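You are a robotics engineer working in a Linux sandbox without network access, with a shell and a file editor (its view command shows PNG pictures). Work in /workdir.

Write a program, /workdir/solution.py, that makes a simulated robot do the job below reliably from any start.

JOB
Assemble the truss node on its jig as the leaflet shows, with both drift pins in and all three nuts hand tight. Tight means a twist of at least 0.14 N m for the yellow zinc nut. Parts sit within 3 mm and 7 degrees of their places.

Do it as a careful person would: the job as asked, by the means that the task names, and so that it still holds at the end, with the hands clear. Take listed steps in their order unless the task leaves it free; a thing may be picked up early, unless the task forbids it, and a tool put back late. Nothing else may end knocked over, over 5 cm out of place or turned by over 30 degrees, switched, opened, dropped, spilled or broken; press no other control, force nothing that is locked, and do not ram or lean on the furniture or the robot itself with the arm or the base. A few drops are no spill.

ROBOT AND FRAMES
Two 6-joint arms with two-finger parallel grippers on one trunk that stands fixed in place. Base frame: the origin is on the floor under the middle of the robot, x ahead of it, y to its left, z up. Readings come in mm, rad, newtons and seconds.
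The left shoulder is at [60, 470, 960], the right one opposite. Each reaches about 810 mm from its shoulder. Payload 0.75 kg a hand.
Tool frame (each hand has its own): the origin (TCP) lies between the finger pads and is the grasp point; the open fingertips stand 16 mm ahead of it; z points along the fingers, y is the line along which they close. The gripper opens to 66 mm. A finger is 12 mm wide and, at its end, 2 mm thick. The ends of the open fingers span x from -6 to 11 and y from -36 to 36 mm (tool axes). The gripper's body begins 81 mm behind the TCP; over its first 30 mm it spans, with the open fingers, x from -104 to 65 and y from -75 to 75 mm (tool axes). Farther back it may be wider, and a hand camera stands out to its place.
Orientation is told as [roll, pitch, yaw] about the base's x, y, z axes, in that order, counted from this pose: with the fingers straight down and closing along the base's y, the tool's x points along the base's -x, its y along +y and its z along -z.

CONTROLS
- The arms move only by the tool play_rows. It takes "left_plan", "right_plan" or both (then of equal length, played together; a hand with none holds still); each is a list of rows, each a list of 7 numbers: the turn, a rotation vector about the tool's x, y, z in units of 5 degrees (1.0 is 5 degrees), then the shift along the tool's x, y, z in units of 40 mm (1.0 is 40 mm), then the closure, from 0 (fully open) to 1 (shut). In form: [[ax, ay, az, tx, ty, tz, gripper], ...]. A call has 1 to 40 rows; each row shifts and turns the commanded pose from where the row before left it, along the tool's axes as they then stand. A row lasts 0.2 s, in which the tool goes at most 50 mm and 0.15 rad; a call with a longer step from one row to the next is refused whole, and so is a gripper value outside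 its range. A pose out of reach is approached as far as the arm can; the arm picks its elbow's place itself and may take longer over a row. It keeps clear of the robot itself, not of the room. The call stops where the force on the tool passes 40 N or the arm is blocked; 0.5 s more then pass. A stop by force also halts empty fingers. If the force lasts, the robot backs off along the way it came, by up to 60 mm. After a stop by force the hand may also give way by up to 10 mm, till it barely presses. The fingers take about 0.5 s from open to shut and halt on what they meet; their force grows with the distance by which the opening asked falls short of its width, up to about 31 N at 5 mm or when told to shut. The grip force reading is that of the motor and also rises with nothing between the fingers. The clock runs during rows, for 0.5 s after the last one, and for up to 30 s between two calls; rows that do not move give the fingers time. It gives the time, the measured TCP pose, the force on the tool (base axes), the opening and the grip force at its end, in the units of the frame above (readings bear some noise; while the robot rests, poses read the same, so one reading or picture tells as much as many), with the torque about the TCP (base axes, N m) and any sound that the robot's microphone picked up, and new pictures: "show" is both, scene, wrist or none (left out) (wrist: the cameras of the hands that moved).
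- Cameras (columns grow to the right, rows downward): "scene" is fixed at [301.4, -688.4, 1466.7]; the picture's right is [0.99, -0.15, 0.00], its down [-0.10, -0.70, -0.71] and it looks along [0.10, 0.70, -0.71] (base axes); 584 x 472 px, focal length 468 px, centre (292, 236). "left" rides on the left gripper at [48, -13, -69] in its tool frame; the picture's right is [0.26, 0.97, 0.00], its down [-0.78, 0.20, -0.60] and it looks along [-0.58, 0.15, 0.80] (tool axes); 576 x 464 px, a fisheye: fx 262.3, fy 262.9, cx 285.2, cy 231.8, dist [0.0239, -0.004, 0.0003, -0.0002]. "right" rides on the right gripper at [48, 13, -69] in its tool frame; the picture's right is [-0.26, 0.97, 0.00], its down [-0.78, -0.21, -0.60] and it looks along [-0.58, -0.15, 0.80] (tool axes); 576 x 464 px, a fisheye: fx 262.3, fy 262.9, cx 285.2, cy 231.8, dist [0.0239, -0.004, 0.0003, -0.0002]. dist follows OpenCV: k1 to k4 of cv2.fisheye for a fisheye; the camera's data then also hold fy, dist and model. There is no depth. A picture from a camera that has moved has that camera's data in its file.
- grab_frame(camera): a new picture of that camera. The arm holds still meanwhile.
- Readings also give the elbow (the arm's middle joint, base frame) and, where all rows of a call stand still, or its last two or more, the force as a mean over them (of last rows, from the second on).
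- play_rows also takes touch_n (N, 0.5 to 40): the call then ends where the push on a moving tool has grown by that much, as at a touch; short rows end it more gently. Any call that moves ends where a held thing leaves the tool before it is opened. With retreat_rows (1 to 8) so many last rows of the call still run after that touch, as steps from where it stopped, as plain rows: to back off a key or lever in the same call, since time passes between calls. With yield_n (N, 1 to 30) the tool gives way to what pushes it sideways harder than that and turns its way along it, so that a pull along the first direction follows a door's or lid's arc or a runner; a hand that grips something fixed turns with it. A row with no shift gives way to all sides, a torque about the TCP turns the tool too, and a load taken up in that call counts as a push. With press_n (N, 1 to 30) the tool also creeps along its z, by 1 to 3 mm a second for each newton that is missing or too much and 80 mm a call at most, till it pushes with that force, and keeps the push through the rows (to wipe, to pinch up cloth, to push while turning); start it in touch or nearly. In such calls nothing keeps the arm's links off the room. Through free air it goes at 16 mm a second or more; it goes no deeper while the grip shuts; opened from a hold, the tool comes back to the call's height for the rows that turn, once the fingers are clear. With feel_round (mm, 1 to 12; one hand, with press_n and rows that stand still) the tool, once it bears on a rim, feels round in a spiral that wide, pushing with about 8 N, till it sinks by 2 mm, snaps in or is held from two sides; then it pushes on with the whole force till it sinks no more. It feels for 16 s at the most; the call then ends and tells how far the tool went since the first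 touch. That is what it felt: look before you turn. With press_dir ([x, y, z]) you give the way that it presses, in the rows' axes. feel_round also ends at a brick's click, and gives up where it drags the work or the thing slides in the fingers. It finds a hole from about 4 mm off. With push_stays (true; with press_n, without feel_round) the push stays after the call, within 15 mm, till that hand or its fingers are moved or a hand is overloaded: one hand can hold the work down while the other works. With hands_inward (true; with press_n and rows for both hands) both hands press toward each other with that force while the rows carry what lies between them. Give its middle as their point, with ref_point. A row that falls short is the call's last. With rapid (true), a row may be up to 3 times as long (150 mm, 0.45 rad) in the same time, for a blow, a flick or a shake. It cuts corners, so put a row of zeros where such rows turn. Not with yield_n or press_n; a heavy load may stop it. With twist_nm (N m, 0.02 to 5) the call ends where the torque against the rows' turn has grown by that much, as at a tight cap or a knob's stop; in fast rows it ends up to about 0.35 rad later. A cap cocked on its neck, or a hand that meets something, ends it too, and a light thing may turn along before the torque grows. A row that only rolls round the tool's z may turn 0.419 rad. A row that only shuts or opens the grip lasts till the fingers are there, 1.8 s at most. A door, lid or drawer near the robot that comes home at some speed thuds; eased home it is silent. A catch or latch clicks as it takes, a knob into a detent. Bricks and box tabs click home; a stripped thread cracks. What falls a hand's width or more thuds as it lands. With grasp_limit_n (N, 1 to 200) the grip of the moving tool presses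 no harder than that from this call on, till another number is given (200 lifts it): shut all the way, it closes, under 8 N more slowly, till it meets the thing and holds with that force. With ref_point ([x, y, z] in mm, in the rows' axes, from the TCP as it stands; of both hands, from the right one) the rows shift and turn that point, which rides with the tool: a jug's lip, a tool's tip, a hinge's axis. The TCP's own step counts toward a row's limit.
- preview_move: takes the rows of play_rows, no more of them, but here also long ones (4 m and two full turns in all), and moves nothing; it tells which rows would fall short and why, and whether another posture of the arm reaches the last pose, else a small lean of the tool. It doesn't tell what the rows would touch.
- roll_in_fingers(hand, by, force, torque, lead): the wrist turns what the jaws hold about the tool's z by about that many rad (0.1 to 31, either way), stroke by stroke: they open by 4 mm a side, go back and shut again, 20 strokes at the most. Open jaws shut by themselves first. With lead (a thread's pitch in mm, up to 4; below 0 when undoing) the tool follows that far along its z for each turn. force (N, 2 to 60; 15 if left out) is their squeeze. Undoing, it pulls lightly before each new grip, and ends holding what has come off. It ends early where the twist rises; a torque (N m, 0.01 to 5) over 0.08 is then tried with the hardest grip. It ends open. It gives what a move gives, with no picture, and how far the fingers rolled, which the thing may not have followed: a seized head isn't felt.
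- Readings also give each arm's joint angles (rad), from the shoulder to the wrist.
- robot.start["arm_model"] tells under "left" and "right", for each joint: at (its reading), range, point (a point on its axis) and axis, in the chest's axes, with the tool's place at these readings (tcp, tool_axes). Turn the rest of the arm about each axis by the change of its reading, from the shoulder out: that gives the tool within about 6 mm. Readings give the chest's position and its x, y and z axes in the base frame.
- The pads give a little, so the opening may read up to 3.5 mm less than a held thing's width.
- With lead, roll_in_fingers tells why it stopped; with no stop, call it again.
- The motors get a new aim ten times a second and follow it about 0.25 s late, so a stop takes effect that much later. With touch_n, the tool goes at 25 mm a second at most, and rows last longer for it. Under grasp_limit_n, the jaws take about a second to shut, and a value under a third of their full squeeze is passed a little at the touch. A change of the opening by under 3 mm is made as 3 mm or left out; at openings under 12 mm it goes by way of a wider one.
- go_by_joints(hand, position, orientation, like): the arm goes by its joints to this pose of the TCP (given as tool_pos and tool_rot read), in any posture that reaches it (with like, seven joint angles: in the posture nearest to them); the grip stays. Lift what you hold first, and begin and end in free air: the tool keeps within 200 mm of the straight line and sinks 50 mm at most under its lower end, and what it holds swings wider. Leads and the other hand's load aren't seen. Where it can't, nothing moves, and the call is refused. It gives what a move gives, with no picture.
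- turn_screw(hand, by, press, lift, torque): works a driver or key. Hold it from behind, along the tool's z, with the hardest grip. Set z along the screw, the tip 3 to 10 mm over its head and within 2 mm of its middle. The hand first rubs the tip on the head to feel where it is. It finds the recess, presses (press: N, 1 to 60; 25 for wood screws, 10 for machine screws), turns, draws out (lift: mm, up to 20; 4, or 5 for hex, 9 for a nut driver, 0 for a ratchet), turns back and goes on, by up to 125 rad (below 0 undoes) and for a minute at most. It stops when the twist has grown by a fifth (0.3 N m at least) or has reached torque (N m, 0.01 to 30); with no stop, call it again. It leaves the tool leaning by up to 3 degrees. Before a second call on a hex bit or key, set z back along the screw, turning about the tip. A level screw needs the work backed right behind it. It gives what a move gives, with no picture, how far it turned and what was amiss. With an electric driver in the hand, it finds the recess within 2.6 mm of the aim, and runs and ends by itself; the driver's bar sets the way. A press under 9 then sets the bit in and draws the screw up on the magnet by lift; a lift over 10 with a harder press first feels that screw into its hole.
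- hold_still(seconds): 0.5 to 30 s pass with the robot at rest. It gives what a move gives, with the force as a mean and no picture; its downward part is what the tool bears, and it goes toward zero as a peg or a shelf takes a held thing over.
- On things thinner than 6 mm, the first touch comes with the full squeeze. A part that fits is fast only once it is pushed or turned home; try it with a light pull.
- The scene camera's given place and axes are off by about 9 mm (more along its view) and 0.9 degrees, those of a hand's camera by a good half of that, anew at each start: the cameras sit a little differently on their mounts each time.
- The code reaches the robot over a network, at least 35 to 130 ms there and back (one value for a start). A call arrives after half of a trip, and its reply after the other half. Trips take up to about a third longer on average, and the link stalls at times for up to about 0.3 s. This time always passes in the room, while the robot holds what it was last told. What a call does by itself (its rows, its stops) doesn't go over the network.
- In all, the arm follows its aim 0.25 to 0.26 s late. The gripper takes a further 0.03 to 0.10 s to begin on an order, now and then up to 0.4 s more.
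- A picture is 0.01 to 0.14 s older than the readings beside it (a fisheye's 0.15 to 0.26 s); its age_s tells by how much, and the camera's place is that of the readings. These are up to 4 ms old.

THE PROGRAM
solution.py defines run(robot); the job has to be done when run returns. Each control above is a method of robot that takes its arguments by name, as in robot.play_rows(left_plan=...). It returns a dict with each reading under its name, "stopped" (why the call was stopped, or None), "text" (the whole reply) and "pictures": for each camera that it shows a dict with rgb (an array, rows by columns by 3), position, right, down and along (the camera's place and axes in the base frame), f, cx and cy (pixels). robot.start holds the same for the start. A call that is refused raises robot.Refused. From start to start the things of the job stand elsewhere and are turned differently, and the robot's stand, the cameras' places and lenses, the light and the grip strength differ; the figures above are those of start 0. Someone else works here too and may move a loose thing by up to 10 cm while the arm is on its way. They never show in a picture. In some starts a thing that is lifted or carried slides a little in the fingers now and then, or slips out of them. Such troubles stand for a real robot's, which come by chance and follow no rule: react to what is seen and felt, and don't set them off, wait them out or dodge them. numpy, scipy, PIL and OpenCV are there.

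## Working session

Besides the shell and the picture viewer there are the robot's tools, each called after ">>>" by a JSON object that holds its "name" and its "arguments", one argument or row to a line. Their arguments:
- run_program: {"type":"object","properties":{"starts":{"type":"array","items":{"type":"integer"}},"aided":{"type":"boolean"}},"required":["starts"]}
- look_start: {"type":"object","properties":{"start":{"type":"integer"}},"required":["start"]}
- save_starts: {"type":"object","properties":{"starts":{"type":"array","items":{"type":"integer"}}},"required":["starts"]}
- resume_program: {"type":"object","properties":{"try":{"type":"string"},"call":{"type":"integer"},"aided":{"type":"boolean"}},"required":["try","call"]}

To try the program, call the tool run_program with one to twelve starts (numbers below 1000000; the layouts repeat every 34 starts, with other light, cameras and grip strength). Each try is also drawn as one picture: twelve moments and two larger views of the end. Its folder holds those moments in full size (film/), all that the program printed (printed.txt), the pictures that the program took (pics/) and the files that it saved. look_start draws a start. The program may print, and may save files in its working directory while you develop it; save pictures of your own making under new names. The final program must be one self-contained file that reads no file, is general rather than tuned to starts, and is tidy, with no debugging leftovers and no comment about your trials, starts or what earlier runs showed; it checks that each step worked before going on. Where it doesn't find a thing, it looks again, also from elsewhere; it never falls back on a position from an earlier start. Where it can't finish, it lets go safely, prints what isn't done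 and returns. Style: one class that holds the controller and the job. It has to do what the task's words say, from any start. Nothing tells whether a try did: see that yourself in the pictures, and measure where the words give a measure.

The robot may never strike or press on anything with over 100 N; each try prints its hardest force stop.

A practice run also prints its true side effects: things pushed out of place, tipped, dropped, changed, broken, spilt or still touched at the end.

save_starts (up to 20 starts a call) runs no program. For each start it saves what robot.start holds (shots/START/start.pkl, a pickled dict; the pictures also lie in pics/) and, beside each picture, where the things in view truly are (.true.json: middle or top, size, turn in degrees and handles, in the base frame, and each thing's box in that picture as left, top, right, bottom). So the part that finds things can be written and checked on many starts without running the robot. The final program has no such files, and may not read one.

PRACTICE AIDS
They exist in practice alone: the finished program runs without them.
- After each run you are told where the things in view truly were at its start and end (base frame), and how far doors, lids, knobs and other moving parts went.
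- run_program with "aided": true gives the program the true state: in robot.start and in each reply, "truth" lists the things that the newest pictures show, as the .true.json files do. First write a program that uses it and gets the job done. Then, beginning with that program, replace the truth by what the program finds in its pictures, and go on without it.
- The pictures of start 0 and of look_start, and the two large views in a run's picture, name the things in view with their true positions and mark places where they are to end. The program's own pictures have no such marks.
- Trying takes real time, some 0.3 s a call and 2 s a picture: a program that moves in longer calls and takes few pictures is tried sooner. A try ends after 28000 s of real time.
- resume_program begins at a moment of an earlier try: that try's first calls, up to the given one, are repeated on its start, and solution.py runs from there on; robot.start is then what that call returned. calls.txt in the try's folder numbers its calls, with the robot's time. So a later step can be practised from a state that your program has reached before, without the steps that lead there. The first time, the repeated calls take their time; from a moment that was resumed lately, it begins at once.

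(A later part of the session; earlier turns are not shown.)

```bash
cd /workdir && ls && wc -l geo.py vis.py arm.py things.py job.py dev.py && cat job.py
```

```text
arm.py
base.py
dbg.py
dev.py
geo.py
job.py
kin.py
mk.sh
montage.py
old
pics
plot.py
replay.py
res.sh
runs
shots
show.py
solution.py
src
start0
things.py
tmp
views.py
vis.py
   257 geo.py
   254 vis.py
   132 arm.py
   201 things.py
  1007 job.py
   107 dev.py
  1958 total
from things import *


# ---------------------------------------------------------------- the job

class TrussJob:
    """Both arms, what is known of the bench, and the steps of the leaflet."""

    SURVEY = [(320, 110, 960, -20), (490, 110, 960, -30), (570, 370, 960, 0), (380, 390, 960, 0)]
    PARKING = (330, 450, 950, 0)
    HOVER = 45.0  # how far above its grip the hand looks at a part
    GAP = 5.0  # between a part and each finger, before the grip
    ASIDE = [(0, 0), (0, 0), (1.2, 0), (-1.2, 0), (0, 1.2), (0, -1.2)]  # where the tries at a stud or socket aim
    TRIES = 25  # moves and searches for one step
    TIGHT = 0.2  # N m: the 0.14 that is asked for, and a margin for the wrist's friction

    def __init__(self, robot):
        self.robot, self.random = robot, np.random.default_rng(0)
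        self.arms = [self.make_arm('left', 1, 0), self.make_arm('right', -1, 12)]
        self.steps, self.leaflet, self.furniture, self.parts, self.lost = make_steps(), None, [], [], None
        self.clear_calibration()
        self.take_readings(robot.start)

    # ------------------------------------------------------------ moving

    @staticmethod
    def make_arm(name, side, first):
        return Record(name=name, side=side, shoulder=np.array([60.0, 470 * side, 960]),
                      slot=slice(first, first + 6), camera_slot=slice(first + 6, first + 12),
                      aim=None, drift=np.zeros(6), stickiness=np.ones(6),
                      opening=WIDEST, held=None, load=0.0, parked=True, mishaps=[])

    def take_readings(self, reply):
        for arm in self.arms:
            arm.joints, arm.width = read_joints(arm, reply), reply[arm.name + '_width']
            arm.twist = -forward(arm, arm.joints)[:3, 2] @ reply[arm.name + '_ft_torque']

    def tool(self, arm):
        return forward(arm, arm.joints + arm.offsets)

    def solve(self, arm, tools):
        """The joint readings at which the tool truly has these poses."""
        return backward(arm, tools) - arm.offsets

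    def lead(self, arm, joints):
        """How far the aims must lead these joint angles, friction aside."""
        return arm.drift + sag(arm, joints)

    def play(self, arm, aims, opening, **stops):
        """Sends the motors through these aims, one to a row if the step allows; gives why they stopped, or None."""
        way = [arm.aim]
        for aim in aims:
            step = to_twist(inverse(forward(arm, way[-1])) @ forward(arm, aim))
            lift = np.interp(shoulder_load(arm, aim, arm.load), (12, 13.5, SHOULDER_LIMIT), (0.11, 0.035, 0.012))
            count = max(length(step[:3]) / 46, length(step[3:]) / 0.14, (way[-1] - aim)[1] / lift)
            way += list(np.linspace(way[-1], aim, 2 + int(count))[1:])
        for first in range(0, len(way) - 1, 40):
            batch = np.array(way[first:first + 41])
            tools = forward(arm, batch)
            steps = to_twist(inverse(tools[:-1]) @ tools[1:])
            rows = np.c_[steps[:, 3:] / (5 * DEGREE), steps[:, :3] / 40, np.full(len(steps), 1 - opening / WIDEST)]
            reply = self.robot.play_rows(**{arm.name + '_plan': rows.tolist()}, **stops)
            self.take_readings(reply)
            arm.aim, arm.opening = batch[-1], opening
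            if reply['stopped'] or 'out of reach' in reply['text']:
                self.set_aim(arm, arm.joints + sag(arm, arm.joints))
                return reply['stopped'] or 'short of its aim'
        return None

    def jump(self, arm, aim):
        """Sends the motors straight to an aim near by, which is more exact than rows; gives why they stopped, or None."""
        tool = forward(arm, aim)
        angles = Rotation.from_matrix((tool @ DOWN)[:3, :3]).as_euler('xyz')
        try:
            reply = self.robot.go_by_joints(hand=arm.name, position=place_of(tool).tolist(),
                                            orientation=angles.tolist(), like=np.insert(aim, 2, 0).tolist())
        except self.robot.Refused:
            reply = {**self.robot.hold_still(seconds=0.5), 'stopped': 'kept from its aim'}
        self.take_readings(reply)
        arm.aim = arm.joints if reply['stopped'] else aim
        return reply['stopped']

    def set_aim(self, arm, aim):
        """Rows only add to the commanded pose, so small errors gather in it; this clears them."""
        self.jump(arm, aim)
        arm.drift = np.zeros(6)

    def follow(self, arm, way, pace=28.0, opening=None, free=True, direct=False, **stops):
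        """Goes through these joint angles at so many mm a row, with the aims leading by sag and friction.

        A free move teaches the leads, and a stop in it is a mishap; any other move gives why it stopped, or None.
        """
        way = np.vstack([arm.joints, np.clip(way, JOINTS_LOW - 0.08, JOINTS_HIGH + 0.02)])
        tools = forward(arm, way)
        steps = to_twist(inverse(tools[:-1]) @ tools[1:])
        angles = np.maximum(length(steps[:, 3:]), np.abs(np.diff(way, axis=0)).max(1))
        legs = np.maximum(length(steps[:, :3]) / pace, angles / min(0.125, pace / 100))
        along = np.r_[0, np.cumsum(legs + 1e-6)]
        speeds = np.r_[0.3, 0.7, np.ones(int(along[-1])), 0.6, 0.25][-2 - int(2 * along[-1]):]
        joints = np.array([np.interp(np.cumsum(speeds) / speeds.sum() * along[-1], along, column)
                           for column in way.T]).T
        lean_in = np.clip((arm.aim - arm.joints - self.lead(arm, arm.joints)) / friction(arm, arm.joints), -1, 1)
        aims, turning, run = [], arm.joints, np.zeros(6)
        for row, lead, band in zip(joints, self.lead(arm, joints), friction(arm, joints)):
            moves = (np.abs(row - turning) > 0.001) | ((row - turning) * run > 0)
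            run = np.where(moves, np.where((row - turning) * run > 0, run, 0) + row - turning, run)
            lean_in, turning = np.where(moves, np.sign(run), lean_in), np.where(moves, row, turning)
            aims.append(turning + lead + band * lean_in)
        opening = arm.opening if opening is None else opening
        stop = self.jump(arm, aims[-1]) if direct else self.play(arm, aims + aims[-1:], opening, **stops)
        self.loosen(arm, 0.0003 + 0.002 * min(np.abs(way[-1] - way[0]).sum(), 1) if self.jig else 0)
        if free and stop:
            raise RuntimeError(f'the {arm.name} arm was {stop}')
        if free:
            lag, band = arm.aim - arm.joints - self.lead(arm, arm.joints), friction(arm, arm.joints)
            sliding = np.abs(run) > 0.004
            error = np.clip(lag - np.where(sliding, band * lean_in, np.clip(lag, -band, band)), -0.02, 0.02)
            arm.drift = arm.drift + 0.5 * error
            arm.stickiness += 0.2 * sliding * lean_in * error / np.maximum(band, 0.01)
            arm.stickiness = np.clip(arm.stickiness, 0.6, 1.5)
        return stop

    def go(self, arm, tool, pace=15.0, **options):
        """Takes the tool straight to this pose; elbow and wrist make up for a shoulder too burdened to lift."""
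        start, shares = self.tool(arm), np.linspace(0, 1, 7)[1:, None]
        way = self.solve(arm, start @ from_twist(shares * to_twist(inverse(start) @ tool)))
        if shoulder_load(arm, arm.joints, arm.load) > SHOULDER_LIMIT - 0.3:
            slopes = tool_jacobian(arm, arm.joints + arm.offsets) * np.repeat([1, 80], 3)[:, None]
            instead = np.insert(np.linalg.lstsq(np.delete(slopes, 1, 1), -slopes[:, 1], rcond=None)[0], 1, 1)
            way += np.outer(np.maximum(arm.joints[1] - way[:, 1], 0), instead)
        self.follow(arm, way, pace, **options)

    def miss(self, arm, tool, point):
        """How far this point would be from its place, if it rode with the tool to where the tool now is."""
        return carry(self.tool(arm) @ inverse(tool), [point])[0] - point

    def settle(self, arm, tool, point, within):
        """Comes down to a pose, and again, while friction leaves the point further off than so many mm along x, y and z.

        The joints stick and jump in small steps, so each try takes a run-up.
        """
        for again in range(5):
            miss = self.miss(arm, tool, point)
            if length(miss / within) < 1:
                break
            if miss[2] < 6:
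                self.go(arm, shift(z=10) @ tool, 8, free=False)
            if not again:
                arm.aim, arm.drift = arm.aim - arm.drift, np.zeros(6)
            self.go(arm, tool, 6, direct=True)

    def travel(self, arm, tool, opening=None):
        """Goes to a pose over everything on the table, no higher than it must."""
        for other in self.arms:
            if other is not arm and not other.parked:
                self.park(other)
        if shoulder_load(arm, arm.joints, arm.load) > SHOULDER_LIMIT:
            self.draw_in(arm)
        self.set_aim(arm, arm.aim - arm.drift)
        ends, hulls = np.array([self.tool(arm), tool]), self.obstacles() if self.jig else []
        points = hand_points(max(arm.opening, arm.width, opening or 0))
        if arm.held:
            points = np.vstack([points, carry(arm.held.frame, arm.held.kind.points)])
        for rise in (0, 20, 45, 75, 110, 150):
            raised = shift(z=np.maximum(ends[:, 2, 3].min() + rise - ends[:, 2, 3], 0)) @ ends
            way = np.linspace(*self.solve(arm, raised), 30)
            swept = carry(forward(arm, way + arm.offsets), points)
            room = np.minimum(nearness(swept, hulls, 25), swept[..., 2] - TABLE).min(1)
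            if (room > np.minimum(np.linspace(10, 80, 30), np.linspace(80, 10, 30)).clip(0, 20)).all():
                break
        arm.parked = False
        self.follow(arm, [*way, self.solve(arm, tool)], 28 if arm.held else 35, opening)

    def lift(self, arm, height):
        self.go(arm, shift(z=height) @ self.tool(arm), 12)

    def draw_in(self, arm):
        """Relieves the shoulder: the elbow lifts the load, the wrist folds it inward, and then the arm comes back."""
        raised = np.r_[arm.joints[:2], max(arm.joints[2] - 0.4, JOINTS_LOW[2] + 0.05), arm.joints[3:]]
        tool, outward = forward(arm, raised), rot_z(-arm.side * raised[0])
        along = (inverse(outward) @ tool)[:3, 2]
        wrist = shift(*place_of(tool) - HAND * tool[:3, 2]) @ outward
        folded = backward(arm, wrist @ rot_y(np.arctan2(along[0], -along[2]) + 0.25) @ inverse(wrist) @ tool)
        self.follow(arm, [raised, np.r_[raised[:3], folded[3:]]], 20)
        self.follow(arm, arm.joints + (0, -0.3, 0.5, 0, -0.4, 0), 20)

    @staticmethod
    def stand(arm, x, y, z, yaw):
        """An upright pose of the tool, given for the left arm and mirrored for the right."""
        return shift(x, y * arm.side, z) @ rot_z(yaw * arm.side * DEGREE) @ DOWN

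    def park(self, arm):
        self.travel(arm, self.stand(arm, *self.PARKING))
        arm.parked = True

    def set_fingers(self, arm, opening):
        self.play(arm, [arm.aim] * 2, opening)

    def set_load(self, arm, load):
        self.loosen(arm, 0.015 * abs(load - arm.load))
        arm.load = load

    # ------------------------------------------------------------ calibrating

    def clear_calibration(self):
        """The covariance, doubt, covers each arm's joint offsets and camera mount, and then the jig's pose."""
        self.jig = None
        self.doubt = block_diag(*[np.eye(6) * (2 * DEGREE) ** 2, spread(5, 0.6)] * 2,
                                spread((15, 15, 0.3), (0.03, 0.03, 3)))
        for arm in self.arms:
            arm.offsets, arm.camera, arm.gains = np.zeros(6), None, np.ones(3, np.float32)

    def loosen(self, arm, angle):
        """Allows for the joints' offsets changing with posture and load."""
        self.doubt[arm.slot, arm.slot] += np.eye(6) * angle ** 2

    def snap(self, arm):
        view = make_view(self.robot.grab_frame(camera=arm.name)['pictures'][arm.name], arm.gains)
        if arm.camera is None:
            arm.camera = inverse(self.tool(arm)) @ view.frame
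        view.arm, view.joints, view.width = arm, arm.joints, arm.width
        return self.place_view(view)

    def place_view(self, view):
        """Puts the view where the latest calibration has it."""
        arm = view.arm
        view.frame = forward(arm, view.joints + arm.offsets) @ arm.camera
        view.fingers = moved_hulls(fingers(view.width).hulls, inverse(arm.camera))
        return view

    def obstacles(self, *ignored):
        """The hulls of the jig, the stands, the leaflet and the parts that lie somewhere, in the base frame."""
        bodies = [self.jig] + self.furniture + [part for part in self.parts if not part.arm]
        return [hull for body in bodies if not any(body is other for other in ignored)
                for hull in moved_hulls(body.kind.shape.hulls, body.frame)]

    def blockers(self, view, *bodies):
        """What may hide these bodies in this view, in the camera's frame."""
        hulls, held = view.fingers + moved_hulls(self.obstacles(*bodies), inverse(view.frame)), view.arm.held
        if held and held is not bodies[0]:
            hulls += moved_hulls(held.kind.shape.hulls, inverse(view.arm.camera) @ held.frame)
        return hulls

    def match(self, view, kind, guess, doubt, blockers):
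        """Fits a shape near a guess in the camera's frame; if that goes badly, its paint is searched for first."""
        fit = track(view, kind.shape, guess, doubt, blockers)
        if fit.share < 0.65:
            start, _ = climb(evidence, [view], kind, view.frame @ guess, doubt, self.random)
            other = track(view, kind.shape, guess, doubt, blockers, start=inverse(view.frame) @ start)
            fit = other if other.count > fit.count else fit
        return fit

    def calibrate(self, view, kind, guess, slope, blockers, least):
        """Learns offsets, mounts and the jig's pose from a fit of the fingers or the jig, if enough edges match."""
        back = adjoint(inverse(guess))
        slope[:, view.arm.camera_slot] = -back
        expected = slope @ self.doubt @ slope.T + back @ spread(0.15, 0.07) @ back.T
        fit = self.match(view, kind, guess, expected, blockers)
        if fit.share < 0.4 or fit.count < least:
            return False
        change, self.doubt = absorb(self.doubt, slope, expected, guess, fit)
        for arm in self.arms:
            arm.offsets = arm.offsets + change[arm.slot]
            arm.camera = arm.camera @ from_twist(change[arm.camera_slot])
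        if self.jig:
            nudge = from_twist(to_twist(self.jig.frame @ from_twist(change[-6:]) @ inverse(self.jig.frame)))
            for body in [self.jig] + self.furniture + [part for part in self.parts if not part.arm]:
                body.frame = nudge @ body.frame
< truncated lines 302-742 >
...n False
        seen = place_of(part.frame)
        self.hover(drag, part)
        tool = shift(*place_of(part.frame) - seen) @ drag.tool
        self.close_in(drag.arm, tool, 0)
        self.follow(drag.arm, self.solve(drag.arm, shift(z=-5) @ np.array([tool, drag.pull @ tool])), 4, free=False)
        self.lift(drag.arm, self.HOVER)
        part.frame = drag.pull @ part.frame
        self.forget(part)
        return True

    def pick(self, part, step):
        """Looks at a part from just above, grips it and lifts it."""
        move = self.plan(part, step, self.arms)
        if not np.isfinite(move.cost):
            self.forget(part)
        for _ in range(3):
            arm, seen_from = self.feasible(move, part).arm, move.tool
            self.hover(move, part)
            move = self.feasible(self.plan(part, step, [arm], seen_from), part)
            change = to_twist(inverse(seen_from) @ move.tool)
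            if length(change[:3]) < 15 and length(change[3:]) < 0.6:
                break
        else:
            raise RuntimeError(f"the {part.kind.name} wasn't seen clearly")
        tips = self.close_in(arm, move.tool, move.width + 2 * self.GAP)
        self.go(arm, shift(z=-1.0 * (part.kind is WASHER)) @ move.tool, 6, free=False)
        if self.miss(arm, move.tool, tips)[2] > 1.5:
            self.go(arm, shift(z=-1.5) @ move.tool, 4, free=False)
        frame, part.home = inverse(self.tool(arm)) @ part.frame, inverse(self.jig.frame) @ part.frame
        self.set_fingers(arm, 0)
        if not self.grips(arm, move.width, 1.5):
            self.forget(part)
            raise RuntimeError(f'the fingers missed the {part.kind.name}')
        frame[1, 3] = 0
        part.frame, part.doubt, part.width, part.misses = frame, spread(2, 4), move.width, 0
        part.arm, arm.held = arm, part
        self.set_load(arm, part.kind.mass)
        self.lift(arm, 50 if part.kind is PIN else 35)
        self.see_held(arm)

    @staticmethod
    def grips(arm, width, slack=3.5):
        return -4.5 < arm.width - width < slack

    def see_held(self, arm):
        """Takes a picture to learn where the fingers are over the jig, and how the part, which may slide, sits."""
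        part, trials = arm.held, []
        if not self.grips(arm, part.width):
            raise RuntimeError(f"the {part.kind.name} isn't in the {arm.name} hand")
        view, back = self.look(arm), adjoint(inverse(part.frame))
        for slide, pivot, bonus, least in ((1, 0, 1.25, 0), (5, 0, 1, 0), (3, -0.8, 0.9, 0.65), (3, 0.8, 0.9, 0.65)):
            doubt = part.doubt + back @ spread((slide, 0.2, slide), (0.3, 3 * slide, 0.3)) @ back.T
            frame = shift(*TIP) @ rot_y(pivot) @ shift(*-TIP) @ part.frame
            trial = Record(**{**vars(part), 'frame': frame, 'doubt': doubt, 'source': part})
            fit = self.see(view, trial, 0.05)
            trials.append((fit.count * bonus * (fit.share >= least), trial))
            if fit.share > 0.7:
                break
        best = max(trials, key=lambda pair: pair[0])[1]
        part.frame, part.doubt = best.frame, best.doubt

    def tool_for(self, move, rise):
        """The tool's pose with the held part so far over the move's target."""
        return shift(z=rise) @ self.jig.frame @ move.target @ inverse(move.arm.held.frame)

    def place(self, move):
        """Sets the held part down at the move's target, over its stud or into its socket if it has one."""
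        arm, part, step = move.arm, move.arm.held, move.step
        entry = step.entry if step else 0
        self.travel(arm, self.tool_for(move, entry + 26))
        self.see_held(arm)
        self.go(arm, self.tool_for(move, entry + (13 if step else 6)), 10)
        if step and not self.enter(move):
            step.misses, part.misses = step.misses + 1, part.misses + 1
            raise RuntimeError(f"the {step.name} didn't go on")
        if step and step.turn:
            self.go(arm, self.tool(arm), free=False)
            frame = shift(*place_of(self.jig.frame @ step.frame @ shift(z=THREAD)))
            frame = frame @ rot_z(heading(self.tool(arm) @ part.frame))
        else:
            self.go(arm, self.tool_for(move, -1.5), 6, free=False)
            if not step and length(place_of(self.tool(arm)) - place_of(self.tool_for(move, 0))) > 12:
                raise RuntimeError(f"the {part.kind.name} couldn't be put down")
            self.set_load(arm, 0)
            self.go(arm, self.tool_for(move, -1.5), 6, free=False)
            frame = self.jig.frame @ (step.frame if step else move.target)
        part.frame, part.arm, arm.held = frame, None, None
        self.set_load(arm, 0)
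        self.let_go(arm, part.width)
        if step and step.shows:
            self.confirm(arm, part, spread(0.7, 1.5))

    def enter(self, move):
        """One try at getting the held part onto its stud, into its socket or into the thread."""
        arm, step = move.arm, move.step
        axis, aside = place_of(self.jig.frame @ step.axis), shift(*self.ASIDE[step.misses % len(self.ASIDE)])
        self.see_held(arm)
        over = aside @ self.tool_for(move, step.entry + 3)
        self.settle(arm, over, axis, (0.65, 0.65, 2.5))
        if length(self.miss(arm, over, axis)[:2]) > 3:
            return False
        if step.turn:
            return self.catch_thread(arm, shift(z=-7.5) @ over, axis, step.turn)
        for push in (8, 13):
            self.go(arm, aside @ self.tool_for(move, step.entry - push), 4, free=False)
            self.see_held(arm)
            depth = -self.miss(arm, self.tool_for(move, step.entry), axis)[2]
            if not 1.5 < depth < 5:
                break
        return depth >= 5

    def catch_thread(self, arm, pressed, axis, turn):
        """Presses the held nut on its stud and turns it; it has caught if a light pull then doesn't take it along."""
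        self.go(arm, pressed, 4, free=False)
        self.swing(arm, pressed, axis, turn, 6, free=False)
        low = self.tool(arm)
        self.go(arm, shift(z=6) @ low, 4, free=False)
        if self.miss(arm, low, axis)[2] < 3:
            return True
        self.go(arm, shift(z=16) @ low, 4, free=False)
        return self.miss(arm, low, axis)[2] < 8 or not self.grips(arm, arm.held.width)

    def let_go(self, arm, width):
        self.set_fingers(arm, min(width + 2 * self.GAP, WIDEST))
        self.go(arm, shift(z=self.HOVER) @ self.tool(arm), 12)
        self.set_fingers(arm, WIDEST)

    # ------------------------------------------------------------ running a nut down

    def swing(self, arm, tool, axis, angle, pace=15.0, sink=0.0, **options):
        """Takes the tool from this pose clockwise round an upright axis, sinking so far on the way."""
        shares = np.linspace(0, 1, 2 + int(abs(angle) / 0.1))
        tools = shift(*axis) @ shift(z=-sink * shares) @ rot_z(-angle * shares) @ shift(*-axis) @ tool
        return self.follow(arm, self.solve(arm, tools), pace, **options)

    def tighten(self, nut, step):
        """Runs a nut down stroke by stroke, till the wrist's torque shows it tight."""
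        strokes = self.feasible(self.plan_strokes(nut), nut)
        arm, wide, tight, stops = strokes.arm, SPANNER.widths[0] + 14, False, 0
        height = nut.frame[2, 3] - (self.jig.frame @ step.frame)[2, 3]
        start = (strokes.first - heading(nut.frame) + 0.1) % FLAT - 0.1

        def nut_at(angle):
            return shift(*place_of(self.jig.frame @ step.frame @ shift(z=max(height, 0)))) @ rot_z(strokes.first - angle)

        self.travel(arm, shift(z=20) @ nut_at(start) @ strokes.grip, wide)
        self.look(arm)
        axis = place_of(nut_at(0))
        while height > -2 * PITCH and stops < 6:
            self.settle(arm, nut_at(start) @ strokes.grip, axis, (2.5, 2.5, 2))
            self.set_fingers(arm, 0)
            if not self.grips(arm, SPANNER.widths[0]):
                self.forget(nut)
                raise RuntimeError(f'the fingers missed the {step.name}')
            span = max(strokes.span - start, 0.3)
            stop = self.swing(arm, nut_at(start) @ strokes.grip, axis, span, 6 if height < LEAD * (span + 1) else 15,
                              np.clip(height, 0, LEAD * span), free=False, twist_nm=0.15)
            stops += bool(stop)
            tight = (stop or arm.twist > 0.15) and self.proof_twist(arm, axis) > self.TIGHT
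            reached = (strokes.first - heading(self.tool(arm) @ inverse(strokes.grip)) + 0.5) % (2 * np.pi) - 0.5
            height -= LEAD * max(reached - start, 0.3)
            nut.frame, start = nut_at(reached), (reached + 0.1) % FLAT - 0.1
            if tight:
                break
            self.set_fingers(arm, wide)
            self.set_aim(arm, arm.aim - arm.drift)
            self.swing(arm, nut.frame @ strokes.grip, axis, start - reached)
        self.let_go(arm, SPANNER.widths[0])
        self.confirm(arm, nut, spread((0.3, 0.3, 2), (0.5, 0.5, 12)))
        nut.fast = tight and self.misfit(nut, step.frame) < 3

    def proof_twist(self, arm, axis):
        """Turns a little further in steps, and gives the torque that the nut bore, in N m."""
        tool, twists = self.tool(arm), []
        for angle in np.arange(4) * 0.05:
            self.swing(arm, shift(*axis) @ rot_z(-angle) @ shift(*-axis) @ tool, axis, 0.05, free=False)
            twists.append(arm.twist)
        self.go(arm, self.tool(arm), free=False)
        return np.mean(sorted(twists)[-2:])

    # ------------------------------------------------------------ the leaflet's steps

    def misfit(self, part, frame):
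        """How far a part's ends are from where they would be at this pose on the jig."""
        ends = part.kind.ends
        return length(carry(self.jig.frame @ frame @ part.kind.twins, ends) - carry(part.frame, ends)).max(1).min()

    def is_placed(self, part, step):
        if part.arm:
            return False
        if step.turn:
            return min(self.misfit(part, shift(z=rise) @ step.frame) for rise in range(0, 13, 2)) < 4.5
        return self.misfit(part, step.frame) < 2.5

    def is_in_the_way(self, part, step):
        """Whether a loose part lies where this step's part is to go, or would be hard to take from there afterwards."""
        future = moved_hulls(step.kind.shape.hulls, self.jig.frame @ step.frame)
        above = carry(shift(z=np.arange(0, 40, 8)) @ part.frame, part.kind.points)
        gap, hulls = nearness(above, future, 60).min(), self.obstacles(part)
        if not 4 < gap < 60:
            return gap < 60
        before, after = (self.grip_costs(part.kind, part.frame[None], around)[0] for around in (hulls, hulls + future))
        return after > before + 1 or np.isinf(after)

    def choose(self, step):
        """The part to move next: the one in the hand, one in the way, or the handiest of the step's kind."""
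        loose = [part for part in self.parts if not part.step]
        own = [part for part in loose if part.kind is step.kind]
        urgent = [part for part in loose if part.arm or part.kind is step.kind and self.is_placed(part, step)]
        urgent = urgent or [part for part in loose if part.kind is not step.kind and self.is_in_the_way(part, step)]
        if urgent or len(own) < 2:
            return next(iter(urgent + own), None)
        goal = place_of(self.jig.frame @ step.frame)
        return min(own, key=lambda part: self.plan(part, step, self.arms).cost + length(place_of(part.frame) - goal) / 500)

    def attempt(self, step):
        """One move toward a step: a search, a part taken to its place or to a spot, or a nut run down."""
        if not self.jig:
            self.survey()
        if self.lost:
            self.search(*self.lost)
        part = self.part_at(step) or self.choose(step)
        if not part:
            self.search(step.kind)
        elif part.step:
            self.tighten(part, step)
        else:
            goal = step if part.kind is step.kind else None
            if not (goal and self.is_placed(part, step)):
                self.move(part, goal)
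            if goal and self.is_placed(part, step):
                part.step, part.fast = step.name, not step.turn

    def move(self, part, step):
        """Takes a part toward its step's place, or aside; after three misses it is put down for a new grip."""
        if not part.arm:
            if self.free_up(part):
                return
            self.pick(part, step)
        self.place(self.plan(part, step if part.misses < 3 else None, [part.arm]))
        if part.misses >= 3 and part.kind is PIN:
            self.review_braces()

    def review_braces(self):
        """A brace that has been turned away from its socket has to be laid again."""
        for step in self.steps:
            brace = self.part_at(step)
            if brace and 'brace' in step.name:
                for view in self.look_near(place_of(brace.frame))[-1:]:
                    self.inspect(view, brace)
                if not self.is_placed(brace, step):
                    brace.step = None

    def part_at(self, step):
        return next((part for part in self.parts if part.step == step.name), None)

    def undone(self):
        return [step for step in self.steps if not any(part.step == step.name and part.fast for part in self.parts)]

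    def recover(self):
        """After a mishap: forgets what has left a hand, opens empty fingers, and raises a hand that is low."""
        for arm in self.arms:
            arm.mishaps += [] if arm.parked else [self.tool(arm)]
            if arm.held and not self.grips(arm, arm.held.width):
                self.forget(arm.held)
            if not arm.held and arm.opening < WIDEST:
                self.set_fingers(arm, min(arm.width + 2 * self.GAP, WIDEST))
            if self.tool(arm)[2, 3] < TABLE + 90:
                self.lift(arm, 35)

    def carefully(self, action, *arguments):
        """Does something; a mishap is reported and recovered from."""
        for move in (lambda: action(*arguments), self.recover, self.recover, self.recover):
            try:
                return move()
            except (RuntimeError, ValueError, self.robot.Refused) as mishap:
                print(mishap)

    def put_down(self, arm):
        if arm.held:
            self.place(self.plan(arm.held, None, [arm]))

    def run(self):
        while self.undone() and self.undone()[0].tries < self.TRIES:
            step = self.undone()[0]
            if not step.tries:
                self.arms[0].mishaps, self.arms[1].mishaps = [], []
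            step.tries += 1
            self.carefully(self.attempt, step)
        for arm in sorted(self.arms, key=lambda arm: arm.parked):
            for action in (self.put_down, self.put_down, self.park):
                self.carefully(action, arm)
        left = [step.name for step in self.undone()]
        print('Not done: ' + ', '.join(left) if left else 'The truss node is assembled.')


def run(robot):
    TrussJob(robot).run()
```

```bash
cd /workdir && cat arm.py && cat mk.sh && cat dev.py
```

```text
from vis import *


# ---------------------------------------------------------------- the arms

DOWN = rot_y(np.pi)
UPPER_ARM, ELBOW_OFFSET, FOREARM, HAND = 300.0, 59.5, 300.0, 199.72
ELBOW_BEND = np.arctan2(ELBOW_OFFSET, UPPER_ARM)
JOINTS_LOW = np.array([-1.2, -0.9, 0.55, -2.4, 0.15, -2.88])
JOINTS_HIGH = np.array([1.6, 1.19, 2.6, 2.4, 2.1, 2.88])
TIP = np.array([3.4, 0, 15.8])
WIDEST = 66.0
SHOULDER_LIMIT = 14.6  # N m: with more weight on it the shoulder can hold and lower the arm, but not lift it


def forward(arm, joints):
    """The tool's pose at these joint angles (or at each row of them)."""
    waist, shoulder, elbow, roll, pitch, spin = np.moveaxis(joints, -1, 0)
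    return (shift(*arm.shoulder) @ rot_z(-arm.side * waist) @ rot_y(shoulder) @ shift(ELBOW_OFFSET, 0, UPPER_ARM)
            @ rot_y(elbow) @ shift(z=FOREARM) @ rot_z(-arm.side * roll) @ rot_y(pitch) @ rot_z(-arm.side * spin)
            @ shift(z=HAND))


def backward(arm, tool):
    """Joint angles for tool poses, elbow up; a pose out of reach gives an elbow just beyond its limit."""
    wrist = place_of(tool) - HAND * tool[..., :3, 2] - arm.shoulder
    upper = np.hypot(UPPER_ARM, ELBOW_OFFSET)
    cosine = (length(wrist) ** 2 - upper ** 2 - FOREARM ** 2) / (2 * upper * FOREARM)
    bend = np.arccos(np.clip(cosine, -1, np.cos(JOINTS_LOW[2] - ELBOW_BEND - 0.07)))
    bearing = np.arctan2(wrist[..., 1], wrist[..., 0])
    upper_pitch = (np.arctan2(length(wrist[..., :2]), wrist[..., 2])
                   - np.arctan2(FOREARM * np.sin(bend), upper + FOREARM * np.cos(bend)))
    rest = rot_y(-upper_pitch - bend) @ rot_z(-bearing) @ tool
    return np.stack([-arm.side * bearing, upper_pitch - ELBOW_BEND, bend + ELBOW_BEND,
                     -arm.side * np.arctan2(rest[..., 1, 2], rest[..., 0, 2]),
                     np.arccos(np.clip(rest[..., 2, 2], -1, 1)),
                     -arm.side * np.arctan2(rest[..., 2, 1], -rest[..., 2, 0])], -1)


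def tool_jacobian(arm, joints):
    """The tool's twist, in its own axes, for a change of each joint."""
    tools = forward(arm, joints + np.vstack([np.zeros(6), 1e-5 * np.eye(6)]))
    return to_twist(inverse(tools[0]) @ tools[1:]).T * 1e5


def weights(arm, joints, mass):
    """The torques on the joints, in N m, from the arm's own weight and from a mass in kg at the tool."""
    joints = joints[..., None, :] + np.vstack([np.zeros(6), 1e-5 * np.eye(6)])
    tools = forward(arm, joints)
    elbow = UPPER_ARM * np.cos(joints[..., 1]) - ELBOW_OFFSET * np.sin(joints[..., 1])
    wrist, tool = tools[..., 2, 3] - HAND * tools[..., 2, 2], tools[..., 2, 3]
    return [981 * (lumps[..., 1:] - lumps[..., :1]) for lumps in (1.16 * elbow + 1.135 * wrist + 0.46 * tool, mass * tool)]


def shoulder_load(arm, joints, mass):
    return -sum(weights(arm, joints, mass))[..., 1]


def sag(arm, joints):
    """How far the motors' aims must lead the joints to bear the weight."""
    own, load = weights(arm, joints, arm.load)
    return (own * (0, 2.15, 1.7, 5, 5, 0) + load * (0, 4.5, 6, 10, 10, 0)) / 1000


def friction(arm, joints):
    """How much further the aims must lead to make the joints move."""
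    borne = np.abs(sum(weights(arm, joints, arm.load)))
    return arm.stickiness * ((2.4, 0, 0, 2.3, 2.5, 2.5) + borne * (0, 1.55, 1.5, 2.5, 2.5, 0) + 0.2) / 1000


def read_joints(arm, reply):
    """Joint angles from a reply, sharpened by the tool's pose, which is given more finely."""
    joints = np.delete(reply[arm.name + '_joint angles'], 2)
    axes = Rotation.from_euler('xyz', reply[arm.name + '_tool_rot']).as_matrix()
    error = to_twist(inverse(forward(arm, joints)) @ pose(reply[arm.name + '_tool_pos'], axes) @ DOWN)
    weight = np.repeat([0.01, 1], 3)
    rows = np.vstack([tool_jacobian(arm, joints) * weight[:, None], np.eye(6)])
    return joints + np.linalg.lstsq(rows, np.r_[error * weight, np.zeros(6)], rcond=None)[0]


def strain(joints):
    """Cost of a posture: it rises near the limits and near a straight elbow or wrist, and is endless beyond them."""
    room = np.minimum(joints - JOINTS_LOW, JOINTS_HIGH - joints)
    closeness = ramp(room, np.array([0.2, 0.1, 0.3, 1.2, 0.4, 0.5]), 0)
    cost = (closeness ** 2 + 4 * closeness ** 10).sum(-1)
    return np.where((room > 0).all(-1), cost + 0.03 * np.abs(joints[..., 5]), np.inf)


def stand_room(tools):
    """How far the hand, taken as two balls, is from the front edge of the robot's own stand."""
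    centres = carry(tools, [(0, 0, -106), (-92, 0, -110)])
    return (length(np.maximum(centres[..., ::2] - (160, 815), 0)) - (101, 46)).min(-1)


def make_finger():
    """The finger on the tool's +y side, shut: a wedge with a round bulge at its root, and the carriage behind."""
    wedge = solid([ring([(-22.7, 6.0), (19.5, 6.0), (19.7, 27.5), (-22.7, 27.5)], -42),
                   ring([(-1.6, 0.07), (8.45, 0.07), (8.25, 1.9), (-1.6, 1.9)], TIP[2])], DARK, step=2)
    across, along = circle(1.0).T
    bulge = solid([np.c_[16.35 + 9.85 * across, 6.85 - along, -50.15 + 9.85 * along],
                   np.c_[16.35 + 11.05 * across, 25.2 + 1.2 * across - 0.35 * along, -50.15 + 11.05 * along]], DARK)
    bulge.paint = np.where(bulge.points[:, 0] > 17, DARK, BLUE)
    out = join(wedge, bulge)
    out.hulls += solid([ring(oblong(-28, 27, 8, 26), -85), ring(oblong(-23, 20, 6, 26), -42)], DARK).hulls
    return out


FINGER = make_finger()
FINGER_POINTS = np.vstack([FINGER.hulls[0].corners, thinned(FINGER.points[FINGER.points[:, 2] > -15], 5),
                           thinned(FINGER.points[FINGER.points[:, 2] <= -15], 12)])
BODY_POINTS = np.vstack([grid((-30, 0, 35), np.linspace(-75, 75, 7), [-78]), grid((-106, -80, -55), (-42, 0, 42), [-81]),
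                         grid((38, 66), (-34, 0, 34), [-60]), grid((-106, 66), (-50, 50), [-135])])


def fingers(width):
    return join(moved(FINGER, shift(y=width / 2)), moved(FINGER, shift(y=-width / 2) @ np.diag([1.0, -1, 1, 1])))


def hand_points(widths):
    """Points on the hand at this opening, or at each of these."""
    finger = FINGER_POINTS + np.multiply.outer(widths, (0, 0.5, 0))[..., None, :]
    body = np.broadcast_to(BODY_POINTS, np.shape(widths) + BODY_POINTS.shape)
    return np.concatenate([finger, finger * (1, -1, 1), body], -2)


def finger_probe(width):
    """Points on the fingers' edges, set a little inward, and points in the air round their tips."""
    shape = fingers(width)
    outward = unit(shape.face_a + shape.face_b)
    wedge = (shape.paint == DARK) & (shape.points[:, 2] > -38)
    around = (shape.points + 3 * outward)[wedge & (shape.points[:, 2] > -15)]
    return make_probe(thinned((shape.points - outward)[wedge], 4), DARK, thinned(around, 3), DARK)
#!/bin/bash
cd /workdir
{ cat geo.py; for f in vis.py arm.py things.py job.py; do tail -n +2 $f; done; cat /dev/null "$@"; } > solution.py
python -c "import ast;ast.parse(open('solution.py').read())"


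import pickle, time, traceback, io, glob
RESUME = None
SHARED = {k: globals()[k] for k in ('JIG', 'LEAFLET', 'HOLDER', 'REST', 'TUBE', 'PIN', 'WASHER', 'NUT', 'LONG_BRACE', 'SHORT_BRACE')}
class Saver(pickle.Pickler):
    def persistent_id(s, o): return next((k for k, v in SHARED.items() if v is o), None) if type(o) is Record else None
class Loader(pickle.Unpickler):
    def persistent_load(s, k): return SHARED[k]
class Logged:
    def __init__(s, robot):
        s.r = robot; s.start = robot.start; s.Refused = robot.Refused; s.job = None
        s.log = [dict(name='start', k={}, o=s.strip(robot.start))]
    def strip(s, o):
        o = dict(o)
        o['pictures'] = {c: {**{k: v for k, v in p.items() if k != 'rgb'}, 'png': cv2.imencode('.png', p['rgb'], [16, 1])[1].tobytes()} for c, p in (o.get('pictures') or {}).items()}
        return o
    def note(s, what, **k): s.log.append(dict(name='note', what=what, **k))
    def __getattr__(s, name):
        def call(**k):
            j = s.job
            state = {a.name: dict(aim=a.aim, drift=a.drift, offsets=a.offsets.copy(), held=a.held.kind.name if a.held else None) for a in j.arms} if j else None
            stack = [f.name for f in traceback.extract_stack()[:-1] if f.filename == __file__] if '__file__' in globals() else [f.name for f in traceback.extract_stack()[-9:-1]]
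            try: o = getattr(s.r, name)(**k)
            except Exception as e:
                s.log.append(dict(name='refused', k=k, e=str(e))); raise
            s.log.append(dict(name=name, k=k, o=s.strip(o), state=state, stack=stack, cpu=time.process_time()))
            return o
        return call
def run(robot):
    r = Logged(robot)
    try:
        r.job = Job(r)
        if RESUME: r.job.restore(*RESUME)
        r.job.run()
    except Exception:
        print(traceback.format_exc()[-900:])
    finally:
        pickle.dump(r.log, open('log.pkl', 'wb'))
class Job(TrussJob):
    def note(s, what, **k): s.robot.note(what, **k)
    def match(s, view, kind, guess, doubt, blockers):
        s.fit = super().match(view, kind, guess, doubt, blockers)
        return s.fit
    def examine(s, *a, **k):
        s.trial = super().examine(*a, **k); return s.trial
    def snap(s, arm):
        v = super().snap(arm); v.index = sum(e['name'] != 'note' for e in getattr(s.robot, 'log', [0])) - 1; s.lastview = v; return v
    def look(s, arm):
        before = s.tool(arm); v = super().look(arm); d = to_twist(inverse(before) @ s.tool(arm))
        s.note('jig', view=v.index, arm=arm.name, share=s.fit.share, count=s.fit.count, placed=s.fit.placed, change=d, camera=arm.camera, frame=v.frame, jig=s.jig.frame)
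        return v
    def see_held(s, arm):
        before = arm.held.frame; super().see_held(arm); v = s.lastview; f = s.fit
        s.note('held', view=v.index, kind=arm.held.kind.name, share=f.share, count=f.count, placed=inverse(arm.camera) @ arm.held.frame, change=to_twist(arm.held.frame @ inverse(before)), width=arm.width, frame=arm.held.frame)
    def confirm(s, arm, part, doubt):
        before = part.frame; super().confirm(arm, part, doubt); v = s.lastview
        s.note('inspect', view=v.index, kind=part.kind.name, share=s.fit.share, count=s.fit.count, placed=inverse(v.frame) @ part.frame, change=place_of(part.frame) - place_of(before), frame=part.frame, onjig=inverse(s.jig.frame) @ part.frame, confirm=True)
    def proof_twist(s, arm, axis):
        t = super().proof_twist(arm, axis); s.note('proof', twist=round(t, 2), width=arm.width); print('twist', round(t, 2)); return t
    def plan_strokes(s, nut):
        m = super().plan_strokes(nut); s.note('strokes', arm=m.arm.name, cost=round(m.cost, 2), tilt=round(lean(m.grip) / DEGREE), span=round(m.span / DEGREE)); return m
    def enter(s, move):
        r = super().enter(move); s.note('enter', ok=bool(r), misses=move.step.misses); return r
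    def recover(s):
        s.note('mishap'); super().recover()
    def inspect(s, view, part):
        before = part.frame
        try: super().inspect(view, part)
        finally:
            v = s.lastview; t = s.trial
            s.note('inspect', view=v.index, kind=part.kind.name, share=t.share, count=t.count, placed=inverse(v.frame) @ t.frame, change=place_of(t.frame) - place_of(before), frame=t.frame, onjig=inverse(s.jig.frame) @ t.frame)
    def go(s, arm, tool, *a, **k):
        super().go(arm, tool, *a, **k)
        s.note('go', by=traceback.extract_stack()[-2].name, miss=s.miss(arm, tool, carry(tool, [TIP])[0]), turn=to_twist(inverse(tool) @ s.tool(arm))[3:], z=tool[2, 3])
    def follow(s, arm, way, *a, **k):
        q0 = arm.joints; r = super().follow(arm, way, *a, **k)
        s.note('follow', arm=arm.name, q0=q0, way=np.atleast_2d(way), q=arm.joints, aim=arm.aim, drift=arm.drift, load=arm.load, by=traceback.extract_stack()[-2].name, free=k.get('free', True), direct=k.get('direct')); return r
    def plan(s, part, step, arms, near=None):
        t = time.process_time(); m = super().plan(part, step, arms, near)
        if not hasattr(m, 'tool'): s.note('noplan', kind=part.kind.name); return m
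        s.note('plan', kind=part.kind.name, held=bool(part.arm), arm=m.arm.name, cost=m.cost, step=m.step.name if m.step else None, target=m.target, tool=m.tool, took=time.process_time() - t)
        return m
    def find_parts(s, views, kinds):
        super().find_parts(views, kinds)
        s.note('parts', parts=[(p.kind.name, p.frame, p.share) for p in s.parts], jig=s.jig.frame)
    base = 0
    def calls(s): return s.base + sum(e['name'] not in ('note', 'refused') for e in s.robot.log) - 1
    def checkpoint(s, label):
        b = io.BytesIO(); Saver(b).dump({k: v for k, v in vars(s).items() if k not in ('robot', 'lastview', 'base', 'fit', 'trial') and not callable(v)})
        s.note('checkpoint', label=label, call=s.calls(), state=b.getvalue())
    def restore(s, run, call):
        log = pickle.load(open(glob.glob(f'/workdir/runs/{run}*/log.pkl')[0], 'rb'))
        e = next(e for e in log if e.get('what') == 'checkpoint' and e['call'] == call)
        fresh = s.arms; vars(s).update(Loader(io.BytesIO(e['state'])).load()); s.base = call
        for a, f in zip(s.arms, fresh): vars(a).update({**vars(f), **vars(a)})
        vars(s).pop('last_seen', None)
        for st in s.steps: st.tries = min(st.tries, 1)
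    def attempt(s, step):
        s.checkpoint(step.name); return super().attempt(step)
    def plan_drag(s, part):
        t = time.process_time(); m = super().plan_drag(part)
        s.note('drag', kind=part.kind.name, arm=m.arm.name, cost=round(m.cost, 2), pull=place_of(m.pull).round(), toolz=m.tool[:3, 2].round(2), took=round(time.process_time() - t, 1)); return m
    def free_up(s, part):
        r = super().free_up(part)
        if r: print('dragged', part.kind.name)
        return r
```

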